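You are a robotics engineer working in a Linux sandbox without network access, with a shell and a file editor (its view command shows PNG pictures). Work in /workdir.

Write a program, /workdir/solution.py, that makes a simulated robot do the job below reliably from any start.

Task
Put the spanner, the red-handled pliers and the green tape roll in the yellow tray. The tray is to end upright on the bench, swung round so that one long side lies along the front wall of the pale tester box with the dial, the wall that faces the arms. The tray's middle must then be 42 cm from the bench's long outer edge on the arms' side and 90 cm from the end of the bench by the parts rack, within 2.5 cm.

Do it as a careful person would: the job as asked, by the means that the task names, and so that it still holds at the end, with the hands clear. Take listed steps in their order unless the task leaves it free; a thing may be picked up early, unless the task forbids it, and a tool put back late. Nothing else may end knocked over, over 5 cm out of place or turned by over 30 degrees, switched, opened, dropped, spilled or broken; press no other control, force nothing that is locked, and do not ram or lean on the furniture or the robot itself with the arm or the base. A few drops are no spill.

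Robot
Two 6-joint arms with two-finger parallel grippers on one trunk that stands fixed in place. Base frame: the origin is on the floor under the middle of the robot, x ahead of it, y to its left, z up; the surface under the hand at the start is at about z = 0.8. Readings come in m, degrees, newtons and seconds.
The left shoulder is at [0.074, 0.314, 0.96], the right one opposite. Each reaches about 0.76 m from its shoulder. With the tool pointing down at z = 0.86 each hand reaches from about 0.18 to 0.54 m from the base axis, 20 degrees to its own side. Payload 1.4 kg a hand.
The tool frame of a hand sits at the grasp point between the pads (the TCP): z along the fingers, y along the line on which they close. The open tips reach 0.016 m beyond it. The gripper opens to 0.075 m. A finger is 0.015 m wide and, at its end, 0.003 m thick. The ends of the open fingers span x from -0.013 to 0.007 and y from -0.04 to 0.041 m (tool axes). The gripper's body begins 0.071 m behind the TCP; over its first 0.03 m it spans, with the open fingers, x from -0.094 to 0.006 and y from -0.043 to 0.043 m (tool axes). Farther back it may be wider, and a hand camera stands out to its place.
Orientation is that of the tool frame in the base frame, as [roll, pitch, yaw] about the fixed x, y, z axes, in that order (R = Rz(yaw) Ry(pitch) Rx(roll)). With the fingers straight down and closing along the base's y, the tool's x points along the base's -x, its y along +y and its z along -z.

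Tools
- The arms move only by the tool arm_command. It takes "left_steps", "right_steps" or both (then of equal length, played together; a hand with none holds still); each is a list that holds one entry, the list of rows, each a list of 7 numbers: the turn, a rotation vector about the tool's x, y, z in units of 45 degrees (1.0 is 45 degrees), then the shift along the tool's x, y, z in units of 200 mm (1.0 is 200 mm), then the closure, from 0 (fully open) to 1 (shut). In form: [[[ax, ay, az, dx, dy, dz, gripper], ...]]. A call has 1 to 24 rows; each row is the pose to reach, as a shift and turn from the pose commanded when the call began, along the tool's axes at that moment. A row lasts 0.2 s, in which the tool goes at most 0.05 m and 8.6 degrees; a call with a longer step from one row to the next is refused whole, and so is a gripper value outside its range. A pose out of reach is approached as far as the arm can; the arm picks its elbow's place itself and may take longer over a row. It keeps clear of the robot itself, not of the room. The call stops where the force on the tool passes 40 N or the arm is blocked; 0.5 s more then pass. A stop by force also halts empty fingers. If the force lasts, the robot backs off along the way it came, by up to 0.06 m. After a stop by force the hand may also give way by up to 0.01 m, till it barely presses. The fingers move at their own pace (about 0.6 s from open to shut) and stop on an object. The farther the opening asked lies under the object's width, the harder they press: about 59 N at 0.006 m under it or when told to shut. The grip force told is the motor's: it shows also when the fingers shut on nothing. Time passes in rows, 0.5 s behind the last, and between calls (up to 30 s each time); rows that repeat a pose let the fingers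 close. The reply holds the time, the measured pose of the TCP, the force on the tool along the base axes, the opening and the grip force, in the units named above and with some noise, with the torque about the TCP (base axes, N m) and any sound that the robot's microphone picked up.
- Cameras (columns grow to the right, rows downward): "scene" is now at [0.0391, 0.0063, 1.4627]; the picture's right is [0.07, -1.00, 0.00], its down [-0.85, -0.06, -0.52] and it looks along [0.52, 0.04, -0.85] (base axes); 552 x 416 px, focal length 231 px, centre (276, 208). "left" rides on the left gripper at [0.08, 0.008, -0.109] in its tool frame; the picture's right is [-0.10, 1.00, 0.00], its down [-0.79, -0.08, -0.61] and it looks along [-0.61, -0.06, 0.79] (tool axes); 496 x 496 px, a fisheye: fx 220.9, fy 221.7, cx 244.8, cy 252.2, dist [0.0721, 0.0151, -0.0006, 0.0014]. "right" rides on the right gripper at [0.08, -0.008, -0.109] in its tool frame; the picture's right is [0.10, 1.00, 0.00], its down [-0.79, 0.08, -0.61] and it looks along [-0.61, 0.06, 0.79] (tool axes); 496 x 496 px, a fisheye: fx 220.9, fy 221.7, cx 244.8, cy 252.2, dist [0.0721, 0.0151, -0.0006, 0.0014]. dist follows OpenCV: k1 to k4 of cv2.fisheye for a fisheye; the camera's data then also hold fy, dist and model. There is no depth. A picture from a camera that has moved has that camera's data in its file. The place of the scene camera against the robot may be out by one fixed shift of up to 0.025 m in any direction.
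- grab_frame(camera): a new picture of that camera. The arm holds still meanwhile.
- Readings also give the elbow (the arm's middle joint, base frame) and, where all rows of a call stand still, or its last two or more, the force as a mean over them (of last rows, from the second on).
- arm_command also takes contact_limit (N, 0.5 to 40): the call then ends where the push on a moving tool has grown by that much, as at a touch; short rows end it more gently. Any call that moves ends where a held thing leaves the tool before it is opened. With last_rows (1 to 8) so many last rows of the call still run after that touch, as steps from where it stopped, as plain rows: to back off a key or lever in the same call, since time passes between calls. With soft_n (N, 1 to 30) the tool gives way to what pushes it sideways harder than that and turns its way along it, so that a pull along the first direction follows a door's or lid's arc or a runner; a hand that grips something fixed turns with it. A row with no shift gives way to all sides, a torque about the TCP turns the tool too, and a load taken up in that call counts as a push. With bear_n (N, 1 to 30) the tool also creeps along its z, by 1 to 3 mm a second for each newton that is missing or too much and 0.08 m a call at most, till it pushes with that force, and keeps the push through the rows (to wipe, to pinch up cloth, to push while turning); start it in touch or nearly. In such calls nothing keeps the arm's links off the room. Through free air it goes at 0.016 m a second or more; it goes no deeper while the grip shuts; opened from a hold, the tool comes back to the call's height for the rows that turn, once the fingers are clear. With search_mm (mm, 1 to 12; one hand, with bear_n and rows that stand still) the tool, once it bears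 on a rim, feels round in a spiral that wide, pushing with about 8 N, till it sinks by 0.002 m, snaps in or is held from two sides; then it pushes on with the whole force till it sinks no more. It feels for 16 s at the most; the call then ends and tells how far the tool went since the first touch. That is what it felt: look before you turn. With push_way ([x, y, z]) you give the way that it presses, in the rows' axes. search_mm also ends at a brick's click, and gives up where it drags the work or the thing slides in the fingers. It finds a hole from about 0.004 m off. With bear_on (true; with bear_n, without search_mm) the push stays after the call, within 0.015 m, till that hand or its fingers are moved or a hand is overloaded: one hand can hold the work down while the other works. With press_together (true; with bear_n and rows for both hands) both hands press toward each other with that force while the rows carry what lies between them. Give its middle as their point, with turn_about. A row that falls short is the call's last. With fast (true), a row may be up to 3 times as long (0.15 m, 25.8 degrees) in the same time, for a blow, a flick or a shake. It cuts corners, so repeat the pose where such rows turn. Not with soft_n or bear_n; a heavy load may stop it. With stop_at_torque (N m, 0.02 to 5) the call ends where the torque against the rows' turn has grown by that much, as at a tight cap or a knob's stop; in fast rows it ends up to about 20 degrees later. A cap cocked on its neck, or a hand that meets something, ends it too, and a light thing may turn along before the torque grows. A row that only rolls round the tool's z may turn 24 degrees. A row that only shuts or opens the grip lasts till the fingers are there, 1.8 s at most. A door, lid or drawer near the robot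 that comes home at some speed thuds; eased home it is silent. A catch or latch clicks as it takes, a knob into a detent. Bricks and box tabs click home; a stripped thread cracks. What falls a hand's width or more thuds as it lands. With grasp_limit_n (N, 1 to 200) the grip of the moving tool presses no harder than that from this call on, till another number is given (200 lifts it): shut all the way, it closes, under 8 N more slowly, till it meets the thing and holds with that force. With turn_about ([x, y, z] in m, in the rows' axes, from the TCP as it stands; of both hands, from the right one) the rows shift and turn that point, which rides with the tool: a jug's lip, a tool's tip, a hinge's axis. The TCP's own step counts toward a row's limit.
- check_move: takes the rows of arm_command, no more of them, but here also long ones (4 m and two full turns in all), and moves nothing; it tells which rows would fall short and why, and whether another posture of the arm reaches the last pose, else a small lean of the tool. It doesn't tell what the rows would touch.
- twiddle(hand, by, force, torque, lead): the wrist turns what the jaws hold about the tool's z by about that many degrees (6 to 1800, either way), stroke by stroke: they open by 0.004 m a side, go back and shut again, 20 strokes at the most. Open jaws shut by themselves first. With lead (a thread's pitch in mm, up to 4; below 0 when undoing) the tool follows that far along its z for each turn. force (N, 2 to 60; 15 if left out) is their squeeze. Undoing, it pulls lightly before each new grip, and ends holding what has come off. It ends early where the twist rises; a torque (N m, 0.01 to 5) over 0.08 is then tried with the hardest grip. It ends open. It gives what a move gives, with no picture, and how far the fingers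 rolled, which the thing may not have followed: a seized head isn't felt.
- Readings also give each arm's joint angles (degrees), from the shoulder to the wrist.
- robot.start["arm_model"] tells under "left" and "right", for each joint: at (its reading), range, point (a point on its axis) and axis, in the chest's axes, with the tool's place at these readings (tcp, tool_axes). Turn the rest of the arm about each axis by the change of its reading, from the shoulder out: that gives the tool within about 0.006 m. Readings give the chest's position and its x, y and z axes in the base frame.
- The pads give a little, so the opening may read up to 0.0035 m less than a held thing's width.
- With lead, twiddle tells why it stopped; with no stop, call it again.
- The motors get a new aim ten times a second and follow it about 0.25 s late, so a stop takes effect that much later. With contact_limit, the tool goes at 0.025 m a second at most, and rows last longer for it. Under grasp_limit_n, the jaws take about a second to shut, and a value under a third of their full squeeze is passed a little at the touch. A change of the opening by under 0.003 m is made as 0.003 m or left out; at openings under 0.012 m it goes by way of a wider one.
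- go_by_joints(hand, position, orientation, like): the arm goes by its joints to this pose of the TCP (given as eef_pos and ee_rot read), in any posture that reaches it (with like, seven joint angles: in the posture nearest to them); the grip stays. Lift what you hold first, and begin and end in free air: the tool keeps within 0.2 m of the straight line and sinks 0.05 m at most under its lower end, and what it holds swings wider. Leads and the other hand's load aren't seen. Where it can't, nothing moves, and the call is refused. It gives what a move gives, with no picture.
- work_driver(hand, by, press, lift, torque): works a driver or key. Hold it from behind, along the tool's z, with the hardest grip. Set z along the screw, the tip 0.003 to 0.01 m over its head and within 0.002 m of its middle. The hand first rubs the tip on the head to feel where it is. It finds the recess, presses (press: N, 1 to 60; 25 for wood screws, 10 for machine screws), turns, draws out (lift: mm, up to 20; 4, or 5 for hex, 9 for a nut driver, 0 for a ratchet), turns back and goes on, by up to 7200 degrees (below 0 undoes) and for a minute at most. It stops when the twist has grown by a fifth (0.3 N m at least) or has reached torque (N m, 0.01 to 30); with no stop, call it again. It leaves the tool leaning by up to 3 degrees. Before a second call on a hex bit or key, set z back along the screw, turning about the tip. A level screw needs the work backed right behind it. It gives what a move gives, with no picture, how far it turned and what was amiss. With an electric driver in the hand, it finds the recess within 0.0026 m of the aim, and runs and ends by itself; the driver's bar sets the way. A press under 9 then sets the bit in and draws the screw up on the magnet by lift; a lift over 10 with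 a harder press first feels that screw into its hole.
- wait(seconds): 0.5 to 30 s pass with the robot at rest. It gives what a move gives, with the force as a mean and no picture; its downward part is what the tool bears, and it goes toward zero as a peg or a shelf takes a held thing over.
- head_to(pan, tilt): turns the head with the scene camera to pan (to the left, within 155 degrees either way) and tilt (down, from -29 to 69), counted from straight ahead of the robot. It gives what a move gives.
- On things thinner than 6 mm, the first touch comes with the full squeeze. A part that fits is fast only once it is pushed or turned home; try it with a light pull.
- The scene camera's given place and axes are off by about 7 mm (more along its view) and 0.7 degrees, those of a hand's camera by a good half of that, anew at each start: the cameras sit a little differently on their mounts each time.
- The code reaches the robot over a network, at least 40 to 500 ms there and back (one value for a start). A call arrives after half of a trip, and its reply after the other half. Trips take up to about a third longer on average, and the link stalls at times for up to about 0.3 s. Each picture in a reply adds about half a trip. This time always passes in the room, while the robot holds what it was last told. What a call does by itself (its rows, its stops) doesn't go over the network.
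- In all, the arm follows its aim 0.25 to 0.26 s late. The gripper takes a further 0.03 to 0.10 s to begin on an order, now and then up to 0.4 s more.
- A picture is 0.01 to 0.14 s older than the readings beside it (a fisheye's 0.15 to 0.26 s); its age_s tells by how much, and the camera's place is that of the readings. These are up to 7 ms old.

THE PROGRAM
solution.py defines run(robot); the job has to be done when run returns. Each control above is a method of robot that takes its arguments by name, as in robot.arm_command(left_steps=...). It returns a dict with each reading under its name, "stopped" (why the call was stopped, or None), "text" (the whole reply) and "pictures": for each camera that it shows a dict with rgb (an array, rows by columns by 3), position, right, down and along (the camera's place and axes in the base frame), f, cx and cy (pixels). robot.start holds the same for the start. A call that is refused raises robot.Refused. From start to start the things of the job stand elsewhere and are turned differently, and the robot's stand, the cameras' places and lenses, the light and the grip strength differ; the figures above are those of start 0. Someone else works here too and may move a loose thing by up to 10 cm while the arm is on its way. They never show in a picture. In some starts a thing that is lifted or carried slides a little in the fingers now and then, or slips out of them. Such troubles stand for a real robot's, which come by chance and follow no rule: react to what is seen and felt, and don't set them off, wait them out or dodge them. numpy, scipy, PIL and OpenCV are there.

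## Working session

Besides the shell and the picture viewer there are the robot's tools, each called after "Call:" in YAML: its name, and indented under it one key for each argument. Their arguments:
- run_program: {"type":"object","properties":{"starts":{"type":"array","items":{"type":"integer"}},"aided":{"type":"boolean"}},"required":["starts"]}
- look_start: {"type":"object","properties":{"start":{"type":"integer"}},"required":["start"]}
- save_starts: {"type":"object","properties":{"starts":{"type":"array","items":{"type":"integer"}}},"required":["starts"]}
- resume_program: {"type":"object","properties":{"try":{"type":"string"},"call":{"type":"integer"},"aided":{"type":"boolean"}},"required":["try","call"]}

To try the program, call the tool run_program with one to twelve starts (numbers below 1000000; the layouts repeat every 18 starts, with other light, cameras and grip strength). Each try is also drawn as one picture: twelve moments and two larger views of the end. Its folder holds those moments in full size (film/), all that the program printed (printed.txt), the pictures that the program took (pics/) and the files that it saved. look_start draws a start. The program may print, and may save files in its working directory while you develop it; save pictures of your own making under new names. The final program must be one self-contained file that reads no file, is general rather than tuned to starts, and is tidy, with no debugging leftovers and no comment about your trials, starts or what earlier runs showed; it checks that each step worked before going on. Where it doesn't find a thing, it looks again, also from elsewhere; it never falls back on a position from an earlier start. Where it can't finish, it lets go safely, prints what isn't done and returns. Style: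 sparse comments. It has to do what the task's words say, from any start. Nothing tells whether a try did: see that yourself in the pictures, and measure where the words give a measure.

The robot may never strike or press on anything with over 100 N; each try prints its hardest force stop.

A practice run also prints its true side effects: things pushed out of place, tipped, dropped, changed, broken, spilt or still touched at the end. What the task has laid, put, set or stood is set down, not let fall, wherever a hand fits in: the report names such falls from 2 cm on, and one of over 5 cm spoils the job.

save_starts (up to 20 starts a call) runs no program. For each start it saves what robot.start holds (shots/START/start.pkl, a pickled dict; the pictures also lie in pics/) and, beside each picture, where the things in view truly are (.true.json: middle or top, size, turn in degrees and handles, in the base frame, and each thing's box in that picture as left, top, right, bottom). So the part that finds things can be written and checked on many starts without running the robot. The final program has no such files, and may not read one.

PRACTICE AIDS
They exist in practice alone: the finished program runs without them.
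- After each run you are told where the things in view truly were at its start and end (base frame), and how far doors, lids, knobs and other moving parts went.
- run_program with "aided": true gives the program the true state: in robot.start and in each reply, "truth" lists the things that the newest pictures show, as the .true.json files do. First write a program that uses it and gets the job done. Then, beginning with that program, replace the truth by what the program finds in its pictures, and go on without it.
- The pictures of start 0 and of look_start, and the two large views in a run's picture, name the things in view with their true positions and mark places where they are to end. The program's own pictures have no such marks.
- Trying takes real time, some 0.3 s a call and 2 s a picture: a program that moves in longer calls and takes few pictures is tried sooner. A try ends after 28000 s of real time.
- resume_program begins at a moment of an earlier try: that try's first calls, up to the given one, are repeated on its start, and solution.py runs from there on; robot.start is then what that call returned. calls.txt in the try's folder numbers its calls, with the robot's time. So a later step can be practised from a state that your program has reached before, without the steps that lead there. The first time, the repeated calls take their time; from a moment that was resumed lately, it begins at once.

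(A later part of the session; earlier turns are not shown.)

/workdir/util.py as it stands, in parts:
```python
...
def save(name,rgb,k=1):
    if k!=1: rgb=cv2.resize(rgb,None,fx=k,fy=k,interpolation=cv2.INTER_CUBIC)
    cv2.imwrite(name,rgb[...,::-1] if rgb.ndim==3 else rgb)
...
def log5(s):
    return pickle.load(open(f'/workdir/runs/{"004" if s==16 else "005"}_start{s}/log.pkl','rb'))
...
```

```bash
cd /workdir; ls; ls src runs; cat src/a_head.py; cat src/kin0.py
```

```text
kin.py
pics
runs
shots
solution.py
src
start0
t1.py
t2.py
t3.py
t4.py
t5.py
t6.py
util.py
v
runs:
002_start1
003_start0
004_start16
005_start0
005_start1
005_start10
005_start12
005_start13
005_start14
005_start15
005_start17
005_start2
005_start6
005_start8
005_start9

src:
a_head.py
b_view.py
kin0.py
"""Load spanner, pliers and tape roll into the yellow tray, then slide the tray up to the tester box."""
from dataclasses import dataclass

import cv2
import numpy as np
from scipy import ndimage, optimize
from scipy.spatial.transform import Rotation

rad = np.radians
UP = np.array([0.0, 0.0, 1.0])

BENCH_Z = 0.8
GOAL_FROM_EDGE, GOAL_FROM_END = 0.42, 0.90
EDGE_BEYOND_MAT, END_BEYOND_MAT = 0.118, 0.03
TRAY_RIM, TRAY_FOOT, TRAY_HEIGHT, TRAY_FLOOR = np.array([0.14, 0.10]), np.array([0.125, 0.088]), 0.09, 0.004


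class Trouble(Exception):
    """A step did not work."""


def turn(axis, angle):
    c, s = np.cos(angle), np.sin(angle)
    i, j = (axis + 1) % 3, (axis + 2) % 3
    R = np.zeros(np.shape(angle) + (3, 3))
    R[..., axis, axis] = 1
    R[..., i, i], R[..., i, j], R[..., j, i], R[..., j, j] = c, -s, s, c
    return R


def unit(v):
    return v / np.linalg.norm(v, axis=-1, keepdims=True)


def wrap(angle, period=2 * np.pi):
    return (angle + period / 2) % period - period / 2


def mesh(*axes):
    return np.stack(np.meshgrid(*axes, indexing="ij"), -1)


def plane(xs, ys, z):
    return mesh(xs, ys, [z])[:, :, 0]


def heading(R):
    return np.arctan2(R[1, 0] - R[0, 1], R[0, 0] + R[1, 1])


@dataclass
class Place:
    """Where something lies on the bench: its middle and the direction of its length."""
    x: float
    y: float
    yaw: float = 0.0
    z: float = BENCH_Z

    @property
    def foot(self):
        return np.array([self.x, self.y, self.z])

    def to_base(self, points):
        return np.asarray(points) @ turn(2, self.yaw).T + self.foot

    def to_own(self, points):
        return (np.asarray(points) - self.foot) @ turn(2, self.yaw)

    def gap(self, other):
        return np.hypot(self.x - other.x, self.y - other.y)


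import pickle
import cv2
import numpy as np
from scipy.spatial.transform import Rotation

SIDE = {"left": 1.0, "right": -1.0}
UPPER, FORE, ELBOW_BEND, WRIST = 0.264, 0.2523, np.radians(13.76), 0.074
WRIST_IN_TOOL = np.array([-0.044, 0.0, -0.1663])
rad = np.radians

def turn(axis, angle):
    c, s = np.cos(angle), np.sin(angle)
    i, j = (axis + 1) % 3, (axis + 2) % 3
    R = np.zeros(np.shape(angle) + (3, 3))
    R[..., axis, axis] = 1
    R[..., i, i], R[..., i, j], R[..., j, i], R[..., j, j] = c, -s, s, c
    return R

def shoulder(hand):
    return np.array([0.06, 0.3 * SIDE[hand], 0.96])

def forward(hand, q):
    az, a, b, c, d, e = np.moveaxis(np.asarray(q, float), -1, 0)
    fore, pitch = a + b - ELBOW_BEND, a + b + c
    r = 0.02 + UPPER * np.sin(a) + FORE * np.sin(fore) + WRIST * np.sin(pitch)
    h = UPPER * np.cos(a) + FORE * np.cos(fore) + WRIST * np.cos(pitch)
    R = turn(2, az) @ turn(1, pitch) @ turn(0, d) @ turn(2, e)
    return shoulder(hand) + np.stack([r * np.cos(az), r * np.sin(az), h], -1) - R @ WRIST_IN_TOOL, R

def inverse(hand, p, R):
    w = p + R @ WRIST_IN_TOOL - shoulder(hand)
    az = np.arctan2(w[..., 1], w[..., 0])
    M = turn(2, -az) @ R
    pitch = np.arctan2(M[..., 0, 2], M[..., 2, 2]) % (2 * np.pi)
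    d, e = -np.arcsin(np.clip(M[..., 1, 2], -1, 1)), np.arctan2(M[..., 1, 0], M[..., 1, 1])
    r = np.hypot(w[..., 0], w[..., 1]) - 0.02 - WRIST * np.sin(pitch)
    h = w[..., 2] - WRIST * np.cos(pitch)
    span = np.hypot(r, h)
    bend = np.arccos(np.clip((span**2 - UPPER**2 - FORE**2) / (2 * UPPER * FORE), -1, 1))
    a = np.arctan2(r, h) - np.arctan2(FORE * np.sin(bend), UPPER + FORE * np.cos(bend))
    b = bend + ELBOW_BEND
    q = np.stack([az, a, b, pitch - a - b, d, e], -1)
    slack = np.minimum.reduce([UPPER + FORE - span, 0.2 * (rad(88) - abs(q[..., 3])), 0.2 * (rad(85) - abs(d)),
                               0.2 * (rad(118) - abs(e)), 0.2 * (rad(165) - b)])
    return q, slack

def grip_axes(yaw, pitch=0.0, roll=0.0):
    return turn(2, yaw) @ turn(0, roll) @ turn(1, np.pi - np.asarray(pitch))

class Mover:
    def __init__(self, robot):
        self.robot, self.now = robot, robot.start
        self.closure = {"left": 0.0, "right": 0.0}
        self.log=[]
    def pose(self, hand):
        return np.array(self.now[hand + "_eef_pos"]), Rotation.from_euler("xyz", self.now[hand + "_ee_rot"], degrees=True).as_matrix()
    def joints(self, hand):
        return inverse(hand, *self.pose(hand))[0]
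    def follow(self, paths, step=0.035, **options):
        cost = 0
        for p, R in paths.values():
            swing = Rotation.from_matrix(R[:-1].transpose(0, 2, 1) @ R[1:]).magnitude()
            cost = np.maximum(cost, np.maximum(np.linalg.norm(np.diff(p, axis=0), axis=1) / step, swing / rad(7)))
        along = np.r_[0, np.cumsum(cost + 1e-6)]
        n = int(np.ceil(along[-1] * 1.25)) + 1
        t = np.linspace(0, 1, n + 1)
        ease = t - 0.22 * np.sin(2 * np.pi * t) / (2 * np.pi)
        at = np.interp(ease * along[-1], along, np.arange(len(along)))
        i = np.minimum(at.astype(int), len(along) - 2)
        f = (at - i)[:, None]
        rows = {}
        for hand, (p, R) in paths.items():
            a, b = Rotation.from_matrix(R[i]), Rotation.from_matrix(R[i + 1])
            rows[hand] = p[i] + f * (p[i + 1] - p[i]), a * Rotation.from_rotvec(f * (a.inv() * b).as_rotvec())
        for k in range(0, n, 24):
            call = {}
            for hand, (p, R) in rows.items():
                back = R[k].inv()
                block = np.c_[(back * R[k + 1:k + 25]).as_rotvec() / rad(45), back.apply(p[k + 1:k + 25] - p[k]) / 0.2]
                call[hand + "_steps"] = [[row + [self.closure[hand]] for row in block.tolist()]]
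            self.now = self.robot.arm_command(**call, **options)
            for l in self.now['text'].split('\n'):
                if 'reach' in l or 'stop' in l or 'sound' in l or 'hear' in l: print('   !',l)
            if self.now["stopped"]:
                print('   stopped',self.now['stopped'])
                return False
        return True
    def swing(self, goals, **options):
        paths = {}
        for hand, vias in goals.items():
            q = np.array([self.joints(hand)] + list(vias))
            t = np.linspace(0, len(q) - 1, 61)
            paths[hand] = forward(hand, np.stack([np.interp(t, np.arange(len(q)), c) for c in q.T], -1))
        return self.follow(paths, **options)
    def line(self, hand, p, R=None, **options):
        p0, R0 = self.pose(hand)
        return self.follow({hand: (np.array([p0, p]), np.array([R0, R0 if R is None else R]))}, **options)
    def shot(self, cam, tag):
        r = self.robot.grab_frame(camera=cam)
        self.log.append(dict(tag=tag, cam=cam, pic=r['pictures'][cam], now={k:v for k,v in self.now.items() if k not in('pictures','text','arm_model')}, truth=r.get('truth')))

def lean_to_reach(hand, p, R, margin=0.008):
    out = np.arctan2(*(p - shoulder(hand))[1::-1])
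    leans = turn(2, out) @ turn(1, -rad(np.arange(0, 80, 1.0))) @ turn(2, -out) @ R
    q, slack = inverse(hand, p, leans)
    k = np.argmax(np.minimum(slack, margin))
    return q[k], leans[k]

def folded(hand, outward):
    return rad([outward * SIDE[hand], -30, 104, 83, 0, 0])

def park(m):
    goals = {}
    for hand in SIDE:
        p, R = m.pose(hand)
        up = lean_to_reach(hand, p + [0, 0, 0.08], R)[0]
        inward = up.copy()
        if hand == 'right':
            inward[0] = rad(30)
            goals[hand] = [up, inward, folded(hand, -30), folded(hand, 50)]
        else:
            goals[hand] = [up, up, folded(hand, 30), folded(hand, 70)]
    m.swing(goals)
```

```bash
cd /workdir; cat src/b_view.py; cat util.py; cat t6.py; cat t3.py
```

```text
# ---------------------------------------------------------------- shapes

class Outline:
    """The rim of a coloured patch, with outward normals; drop leads down to the foot of a wall of the same colour."""

    def __init__(self, colour, points, normals, drop=None, weights=None):
        self.colour, self.points, self.normals = colour, points, normals
        self.drop = np.zeros_like(points) if drop is None else drop
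        self.weights = np.ones(len(points)) if weights is None else weights
        self.level = points[0, 2]

    def seen_from(self, eye):
        wall = np.cross(np.cross(UP, self.normals), -self.drop)
        return self.points + self.drop * (np.sum(wall * (eye - self.points), 1) > 0)[:, None]


def trace(strokes, level):
    """Rim points and normals of round-ended strokes (path, radius, whether it adds or cuts)."""
    res, half = 0.0002, 550
    mask = np.zeros((2 * half, 2 * half), np.uint8)
    for path, radius, adds in strokes:
        path = np.round(np.array(path + path[-1:])[:, ::-1] / res + half).astype(np.int32)
        cv2.polylines(mask, [path], False, int(adds), round(2 * radius / res))
    rim = np.vstack([c[::10, 0, ::-1] for c in cv2.findContours(mask, cv2.RETR_LIST, cv2.CHAIN_APPROX_NONE)[0]])
    slope = np.stack([ndimage.gaussian_filter(mask * 1.0, 6, order=o)[tuple(rim.T)] for o in ((1, 0), (0, 1))], 1)
    return np.c_[(rim - half) * res, np.full(len(rim), level)], np.c_[-unit(slope), np.zeros(len(rim))]


def spanner_outline():
    points, normals = trace([([(-0.076, 0)], 0.0108, True), ([(-0.064, 0), (0.064, 0)], 0.007, True),
                             ([(0.074, 0)], 0.0148, True), ([(-0.076, 0)], 0.0075, False),
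                             ([(0.077, 0), (0.1, 0)], 0.007, False)], 0.005)
    return Outline("pale", points, normals, weights=np.where(abs(points[:, 0]) > 0.062, 1.5, 1.0))


def pliers_outline():
    handle = [(-0.08, 0.0215), (-0.05, 0.022), (-0.02, 0.019), (0.012, 0.013)]
    return Outline("red", *trace([([(x, side * y) for x, y in handle], 0.007, True) for side in (1, -1)], 0.008))


def tape_outline():
    points, normals = trace([([(0, 0)], 0.031, True), ([(0, 0)], 0.02, False)], 0.019)
    return Outline("green", points, normals, -0.019 * UP * (np.hypot(*points.T[:2]) > 0.025)[:, None])


def tray_outline():
    points, normals = [], []
    for out in np.array([[1.0, 0], [0, 1], [-1, 0], [0, -1]]):
        half = abs(out[::-1]) @ TRAY_RIM - 0.016
        for s in np.arange(-half, half + 1e-6, 0.004):
            points.append([*(out * TRAY_RIM + s * out[::-1]), TRAY_HEIGHT])
            normals.append([*out, 0])
    points = np.array(points)
    return Outline("yellow", points, np.array(normals), points * [*(TRAY_FOOT / TRAY_RIM - 1), -1])


# ---------------------------------------------------------------- pictures

def sample(image, pixels):
    pixels = pixels.astype(np.float32)
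    return cv2.remap(image, pixels[..., 0], pixels[..., 1], cv2.INTER_LINEAR, borderMode=cv2.BORDER_REPLICATE)


def peak(profiles):
    """Position (between samples) and height of the maximum along the last axis."""
    k = np.clip(np.argmax(profiles, -1), 1, profiles.shape[-1] - 2)[..., None]
    a, b, c = (np.take_along_axis(profiles, k + d, -1)[..., 0] for d in (-1, 0, 1))
    return k[..., 0] + np.clip(0.5 * (c - a) / np.maximum(2 * b - a - c, 1e-9), -1, 1), b


class View:
    """A picture with its camera; the rows of axes are right, down and along."""

    def __init__(self, picture):
        self.rgb = np.asarray(picture["rgb"], np.float32)[..., :3]
        self.eye = np.array(picture["position"], float)
        self.axes = Rotation.from_matrix([picture[k] for k in ("right", "down", "along")]).as_matrix()
        self.focal = np.array([picture["f"], picture.get("fy", picture["f"])])
        self.centre = np.array([picture["cx"], picture["cy"]]) - 0.5
        self.dist = picture["dist"] if picture.get("model") == "fisheye" else None
        self.clear = np.zeros(self.rgb.shape[:2], np.float32)
        self.clear[3:-3, 3:-3] = 1
        if self.dist is not None:
            self.clear[np.linalg.norm(mesh(*map(np.arange, self.clear.shape)) - self.centre[::-1], axis=-1) > 250] = 0

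    def _radius(self, angle):
        if self.dist is None:
            return np.tan(np.minimum(angle, 1.5))
        return angle * np.polyval([*self.dist[::-1], 1], angle**2)

    def pixels(self, points):
        c = (points - self.eye) @ self.axes.T
        off = np.hypot(c[..., 0], c[..., 1]) + 1e-9
        return self.centre + self.focal * c[..., :2] * (self._radius(np.arctan2(off, c[..., 2])) / off)[..., None]

    def rays(self, pixels):
        d = (pixels - self.centre) / self.focal
        radius, table = np.linalg.norm(d, axis=-1, keepdims=True) + 1e-9, np.linspace(0, 1.5, 1500)
        angle = np.interp(radius, self._radius(table), table)
        return np.concatenate([d / radius * np.sin(angle), np.cos(angle)], -1) @ self.axes

    def onto(self, points, z):
        """Where the lines of sight through the points meet that height."""
        return self.eye + (points - self.eye) * (z - self.eye[2]) / np.minimum(points[..., 2:] - self.eye[2], -1e-3)

    def hide(self, points, margin):
        """Leave out what a convex body with these corners covers."""
        hull = cv2.convexHull(np.clip(self.pixels(points), -2000, 2000).astype(np.int32))
        cv2.fillPoly(self.clear, [hull], 0)
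        cv2.polylines(self.clear, [hull], True, 0, 2 * margin)

    def tint(self, colour):
        """How far each pixel stands out in a colour: in grey levels, and as a share of its brightness."""
        r, g, b = np.moveaxis(self.rgb, 2, 0)
        if colour == "pale":
            return (r + g + b) / 3, 0.6 * np.log((r + g + b) / 3 + 8)
        levels = {"yellow": np.minimum(r, 1.5 * g) - b - 0.3 * np.maximum(r - 1.5 * g, 0),
                  "red": r - 2 * g + np.minimum(g, b), "green": 2 * (g - np.maximum(r, b))}[colour]
        share = levels / (self.rgb.max(2) + 20)
        return np.maximum(levels, 0), np.clip(share, 0.2 if colour == "yellow" else 0.1, 0.5)

    def search(self, outline, about, extent, yaws):
        """The place within extent of about where the picture's edges follow the outline best, and how well."""
        res, size = 0.002, int(np.hypot(*outline.points.T[:2]).max() / 0.002) + 30
        xs, ys = (res * np.arange(-int(e / res) - size, int(e / res) + size + 1) for e in extent)
        frame = Place(about.x, about.y, 0.0, about.z)
        at = self.pixels(frame.to_base(plane(xs, ys, outline.level)))
        flat = sample(cv2.GaussianBlur(self.tint(outline.colour)[1], (0, 0), 0.6 if self.dist is None else 1.0), at)
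        gx, gy = (ndimage.gaussian_filter(flat, 0.8, order=o) for o in ((1, 0), (0, 1)))
        g = (gx + 1j * gy) / np.sqrt(gx**2 + gy**2 + 0.02**2) * (sample(self.clear, at) > 0.99)
        field = np.dstack([g.real, g.imag, (g * g).real, (g * g).imag]).astype(np.float32)
        best = None, -1.0
        for yaw in yaws:
            place = Place(about.x, about.y, yaw, about.z)
            points = self.onto(place.to_base(outline.seen_from(place.to_own(self.eye))), about.z + outline.level)
            cells = np.clip(np.round(frame.to_own(points)[:, :2] / res).astype(int) + size, 0, 2 * size)
            n = -(outline.normals[:, 0] + 1j * outline.normals[:, 1]) * np.exp(1j * yaw)
            kernel = np.zeros((2 * size + 1, 2 * size + 1, 4), np.float32)
            np.add.at(kernel, tuple(cells.T), np.c_[n.real, n.imag, 0.5 * (n * n).real, 0.5 * (n * n).imag] * outline.weights[:, None])
            _, score, _, (j, i) = cv2.minMaxLoc(cv2.matchTemplate(field, kernel, cv2.TM_CCORR) / (1.5 * outline.weights.sum()))
            if score > best[1]:
                best = Place(about.x + xs[i + size], about.y + ys[j + size], wrap(yaw), about.z), score
        return best

    def fit(self, outline, guess, reach, height=1e-5, tilt=1e-5):
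        """Fit an outline's pose to the edges, its height and tilt within the given spreads.

        Returns its foot, its axes and the share of the outline that the picture bears out."""
        levels, share = self.tint(outline.colour)
        spread = np.array([0.03, 0.03, height, tilt, tilt, 0.15])

        def pose(x):
            x = x * spread
            return guess.foot + x[:3], Rotation.from_rotvec(x[3:]).as_matrix() @ turn(2, guess.yaw)

        x = np.zeros(6)
        for width in reach * np.array([1, 1, 0.6, 0.35, 0.2]):
            foot, R = pose(x)
            points = outline.seen_from((self.eye - foot) @ R)
            at = self.pixels(foot + points @ R.T)
            way = self.pixels(foot + (points + 1e-3 * np.cross(UP, outline.normals)) @ R.T) - at
            normal = unit(way) @ [[0, 1], [-1, 0]]
            span = max(2.5, width * np.median(np.linalg.norm(way, axis=1)) / 1e-3)
            steps = np.arange(-span, span + 0.1, 0.5)
            across = at[:, None] + steps[:, None] * normal[:, None]
            fall = -ndimage.gaussian_filter1d(sample(levels, across), 1.5, 1, order=1)
            if outline.colour != "pale":
                fall *= sample(share, across + 3 * normal[:, None]) < 0.33
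            index, strength = peak(fall)
            found = at + (steps[0] + 0.5 * index)[:, None] * normal
            good = (strength > 2) & (sample(self.clear, found[None])[0] > 0.99)
            if outline.colour != "pale":
                good &= sample(share, (found - 1.5 * normal)[None])[0] > 0.3
            if good.sum() < 15:
                return foot, R, 0.0

            def offsets(x):
                foot, R = pose(x)
                return np.sum((self.pixels(foot + points[good] @ R.T) - found[good]) * normal[good], 1)

            x = optimize.least_squares(lambda x: np.r_[0.3 * np.arcsinh(offsets(x) / (0.12 * span)), x], x).x
        return *pose(x), np.sum(abs(offsets(x)) < 1.5) / len(points)

    def border(self, start, way, reach, along):
        """Two points on the first long, straight step from dark to pale on the bench top, going that way from start."""
        out, grey = np.arange(*reach, 0.002), self.tint("pale")[1]

        def steps(slant):
            frame = Place(*start, way + slant)
            slope = ndimage.gaussian_filter1d(sample(grey, self.pixels(frame.to_base(plane(out, along, 0)))), 2, 0, order=1)
            return frame, slope, np.median(slope, 1)

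        frame, slope, profile = max(map(steps, rad(np.arange(-6, 6.1, 0.5))), key=lambda s: np.sum(np.maximum(s[2], 0)**3))
        if profile.max() < 0.009:
            raise Trouble("a border of the bench top is not in sight")
        k = np.argmax(profile > 0.45 * profile.max())
        k = np.clip(k + np.argmax(profile[k:k + 6]), 5, len(out) - 6)
        at, strength = peak(slope[k - 5:k + 6].T)
        good = (strength > 0.5 * profile[k]) & (strength < 2.5 * profile[k])
        offset = out[k - 5] + 0.002 * at[good]
        line = optimize.least_squares(lambda c: np.polyval(c, along[good]) - offset, [0, out[k]], loss="cauchy", f_scale=0.001).x
        return frame.to_base(np.c_[np.polyval(line, along[[0, -1]]), along[[0, -1]], [0, 0]])


import pickle, json, cv2, numpy as np
def load(s): return pickle.load(open(f'/workdir/shots/{s}/start.pkl','rb'))
def truth(s,cam='scene'): return json.load(open(f'/workdir/shots/{s}/pics/000_{cam}.true.json'))['things']
def save(name,rgb,k=1):
    if k!=1: rgb=cv2.resize(rgb,None,fx=k,fy=k,interpolation=cv2.INTER_CUBIC)
    cv2.imwrite(name,rgb[...,::-1] if rgb.ndim==3 else rgb)
def project(p,P):
    P=np.asarray(P,float); d=P-np.asarray(p['position'])
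    x,y,z=d@np.asarray(p['right']),d@np.asarray(p['down']),d@np.asarray(p['along'])
    if p.get('model')=='fisheye':
        r=np.hypot(x,y); th=np.arctan2(r,z); k=p['dist']
        td=th*(1+k[0]*th**2+k[1]*th**4+k[2]*th**6+k[3]*th**8)
        s=td/np.maximum(r,1e-9)
        return np.stack([p['cx']+p['f']*x*s,p['cy']+p['fy']*y*s],-1)
    z=np.maximum(z,1e-6)
    return np.stack([p['cx']+p['f']*x/z,p['cy']+p['f']*y/z],-1)
def top(p,x0,x1,y0,y1,z,res):
    xs=np.arange(x1,x0,-res); ys=np.arange(y1,y0,-res)
    X,Y=np.meshgrid(xs,ys,indexing='ij')
    uv=project(p,np.stack([X,Y,np.full_like(X,z)],-1)).astype(np.float32)
    return cv2.remap(p['rgb'],uv[...,0]-0.5,uv[...,1]-0.5,cv2.INTER_CUBIC)
def grid(im,x0,x1,y0,y1,res,step=0.1):
    im=im.copy()
    for x in np.arange(np.ceil(x0/step)*step,x1,step):
        r=int(round((x1-x)/res)); cv2.line(im,(0,r),(im.shape[1],r),(0,255,255),1); cv2.putText(im,f'{x:.2f}',(2,r-2),0,0.45,(255,255,0),1)
    for y in np.arange(np.ceil(y0/step)*step,y1,step):
        c=int(round((y1-y)/res)); cv2.line(im,(c,0),(c,im.shape[0]),(0,255,255),1); cv2.putText(im,f'{y:.2f}',(c+2,12),0,0.45,(255,255,0),1)
    return im
import glob
LAY=[0,1,2,6,8,9,10,12,13,14,15,16,17]
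def log5(s):
    return pickle.load(open(f'/workdir/runs/{"004" if s==16 else "005"}_start{s}/log.pkl','rb'))
def off(s):
    t=[x for x in truth(s) if x['name']=='parts tray'][0]; return np.array([t['centre'][0]-0.52,t['centre'][1]-0.02])
def gam(im,g=0.6): return (255*(im/255.)**g).astype('uint8')
from util import *
import time
exec(open('src/a_head.py').read()+open('src/b_view.py').read())
np.set_printoptions(precision=4,suppress=True,linewidth=200)
O={'spanner':spanner_outline(),'pliers':pliers_outline(),'insulating tape':tape_outline(),'parts tray':tray_outline()}
def tp(e,n):
    t=[x for x in e['truth'] if x['name']==n]
    if not t: return None
    t=t[0]; g=Place(*t['centre'][:2],rad(t['yaw']))
    if n=='pliers': g=Place(*g.to_base([0,0.008,0])[:2],g.yaw)
    return g
if __name__=='__main__':
  print({k:len(o.points) for k,o in O.items()})
  for s in LAY:
    e=log5(s)[0]; v=View(e['pic']); out=[]; t0=time.time()
    for n,o in O.items():
        g=tp(e,n); yaws=rad(np.arange(0,360 if n!='parts tray' else 180,5)) if n!='insulating tape' else [0]
        p,sc=v.search(o,Place(0.47,0.12),(0.25,0.62),yaws)
        f,R,q=v.fit(o,p,0.006)
        v2=View(e['pic']); b=mesh([-.1,.1],[-.03,.03],[0]).reshape(-1,3)
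        if n!='parts tray': v2.hide(p.to_base(b if n!='insulating tape' else b*[.35,1.1,1]),2); p2,sc2=v2.search(o,Place(0.47,0.12),(0.25,0.62),yaws)
        else: sc2=0
        out.append('%s %.2f/%.2f q%.2f d(%3.0f %3.0f %4.0f)'%(n[:3],sc,sc2,q,*(1000*(f-g.foot)[:2]),np.degrees(wrap(heading(R)-g.yaw)) if n!='insulating tape' else 0))
    print(s,' | '.join(out),'%.0fs'%(time.time()-t0))
from util import *
exec(open('src/a_head.py').read()+open('src/b_view.py').read())
np.set_printoptions(precision=4,suppress=True,linewidth=200)
import sys
def borders(v,t):
    st=(t.x,t.y)
    near=first_border(v,(t.x,t.y+0.2),np.pi,(-0.1,0.35),np.arange(-0.55,0.55,0.004))
    n=near[:,0].mean()
    far=first_border(v,(n,t.y+0.2),0,(0.55,1.0),np.arange(-0.55,0.55,0.004))
    end=first_border(v,(n,t.y),np.pi/2,(0.55,1.2),np.arange(-(far[:,0].mean()-n)+0.03,-0.03,0.003))
    return near,far,end
def level(v,lines):
    n1,n2,n3=(unit(np.cross(*(l-v.eye))) for l in lines)
    d1=unit(np.cross(n1,n2)); d2=unit(np.cross(n3,d1)); up=np.cross(d1,d2); up*=np.sign(up[2])
    return Rotation.from_rotvec(np.cross(up,UP)).as_matrix()
if __name__=='__main__':
  for s in LAY:
    e=log5(s)[1]; v=View(e['pic']); t=spot_tray(v); o=off(s)
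    L=borders(v,t); C=level(v,L); v.axes=v.axes@C.T
    f,R,q=fit_tray(v,t,(0.05,1e-5)); t=Place(f[0],f[1],heading(R))
    f,R,q=fit_tray(v,t,(0.05,1e-5),0.015); dz=BENCH_Z-f[2]; v.eye[2]+=dz
    near,far,end=borders(v,t)
    yaw=np.arctan2(*(near[0]-near[1])[1::-1])-np.pi/2
    B=Place(f[0],f[1],yaw)
    print(s,np.degrees(Rotation.from_matrix(C).as_rotvec()[:2]).round(2),'dz %.4f q %.2f'%(dz,q),'tray err',f[:2]-o-[.52,.02],'yaw %.2f bench %.2f rel %.2f'%(np.degrees(heading(R)),np.degrees(yaw),np.degrees(heading(R)-yaw)),'near %.4f far %.4f end %.4f'%(B.to_own(near)[:,0].mean()+.52,B.to_own(far)[:,0].mean()+.52,B.to_own(end)[:,1].mean()+.02))
```

View /workdir/start0/pics/000_scene.png

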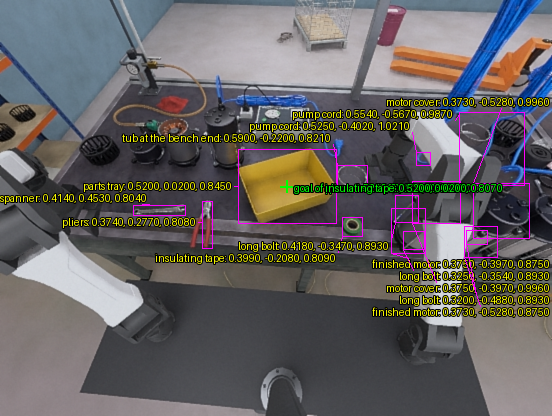

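```bash
cd /workdir; cat solution.py | tail -60; cat > t7.py <<'E'
from util import *
import sys
s=int(sys.argv[1])
L=log5(s)
ims=[cv2.resize(e['pic']['rgb'],(496,496)) if e['cam']!='scene' else cv2.resize(e['pic']['rgb'],(496,374)) for e in L]
ims=[np.pad(i,((0,496-i.shape[0]),(0,0),(0,0))) for i in ims]
print([ (e['tag'],e['cam']) for e in L])
while len(ims)%3: ims.append(ims[0]*0)
save('v/a.png',np.vstack([np.hstack(ims[i:i+3]) for i in range(0,len(ims),3)]))
E
python3 t7.py 15
```

```text
    def line(self, hand, p, R=None, **options):
        p0, R0 = self.pose(hand)
        return self.follow({hand: (np.array([p0, p]), np.array([R0, R0 if R is None else R]))}, **options)
    def shot(self, cam, tag):
        r = self.robot.grab_frame(camera=cam)
        self.log.append(dict(tag=tag, cam=cam, pic=r['pictures'][cam], now={k:v for k,v in self.now.items() if k not in('pictures','text','arm_model')}, truth=r.get('truth')))

def lean_to_reach(hand, p, R, margin=0.008):
    out = np.arctan2(*(p - shoulder(hand))[1::-1])
    leans = turn(2, out) @ turn(1, -rad(np.arange(0, 80, 1.0))) @ turn(2, -out) @ R
    q, slack = inverse(hand, p, leans)
    k = np.argmax(np.minimum(slack, margin))
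    return q[k], leans[k]

def folded(hand, outward):
    return rad([outward * SIDE[hand], -30, 104, 83, 0, 0])

def park(m):
    goals = {}
    for hand in SIDE:
        p, R = m.pose(hand)
        up = lean_to_reach(hand, p + [0, 0, 0.08], R)[0]
        inward = up.copy()
        if hand == 'right':
            inward[0] = rad(30)
            goals[hand] = [up, inward, folded(hand, -30), folded(hand, 50)]
        else:
            goals[hand] = [up, up, folded(hand, 30), folded(hand, 70)]
    m.swing(goals)

def run(robot):
    m = Mover(robot)
    park(m)
    for pan, tilt in ((0, 55), (25, 48), (-20, 52)):
        robot.head_to(pan=pan, tilt=tilt); m.shot('scene', f'pan{pan}')
    robot.head_to(pan=0, tilt=55)
    T = {t['name']: t for e in m.log for t in e['truth']}
    tray = np.array(T['parts tray']['centre'])
    def above(hand, p, yaw, z, tag):
        p = np.array([p[0], p[1], z]); q, R = lean_to_reach(hand, p, grip_axes(yaw))
        m.swing({hand: [q]}); print(tag, 'err', (m.pose(hand)[0] - p).round(4), np.degrees(q).round())
        m.line(hand, p, R); print(tag, 'err', (m.pose(hand)[0] - p).round(4), np.degrees(Rotation.from_matrix(R.T @ m.pose(hand)[1]).as_rotvec()).round(1))
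        if tag: robot.wait(seconds=0.5); m.shot(hand, tag)
    def traylook(hand):
        out = tray - shoulder(hand); az = np.arctan2(out[1], out[0])
        m.swing({hand: [folded(hand, -30)]})
        above(hand, tray - 0.13 * np.array([np.cos(az), np.sin(az), 0]), az, 0.97, 'tray')
    traylook('left')
    for name in ('spanner', 'pliers'):
        t = T[name]; yaw = rad((t['yaw'] + 90) % 180 - 90)
        above('left', t['centre'], yaw, 0.95, '')
        above('left', t['centre'], yaw, 0.92, name + '_hi')
        if name == 'spanner': above('left', t['centre'], yaw, 0.855, name + '_lo')
        above('left', t['centre'], yaw, 0.95, '')
    m.swing({'left': [folded('left', 0), folded('left', 70)]})
    traylook('right')
    c = np.array(T['insulating tape']['centre']) + [0, 0.03, 0]
    above('right', c, rad(10), 0.96, '')
    above('right', c, rad(10), 0.92, 'tape_hi')
    pickle.dump(m.log, open('log.pkl', 'wb'))
[('pan0', 'scene'), ('pan25', 'scene'), ('pan-20', 'scene'), ('tray', 'left'), ('spanner_hi', 'left'), ('spanner_lo', 'left'), ('pliers_hi', 'left'), ('tray', 'right'), ('tape_hi', 'right')]
```

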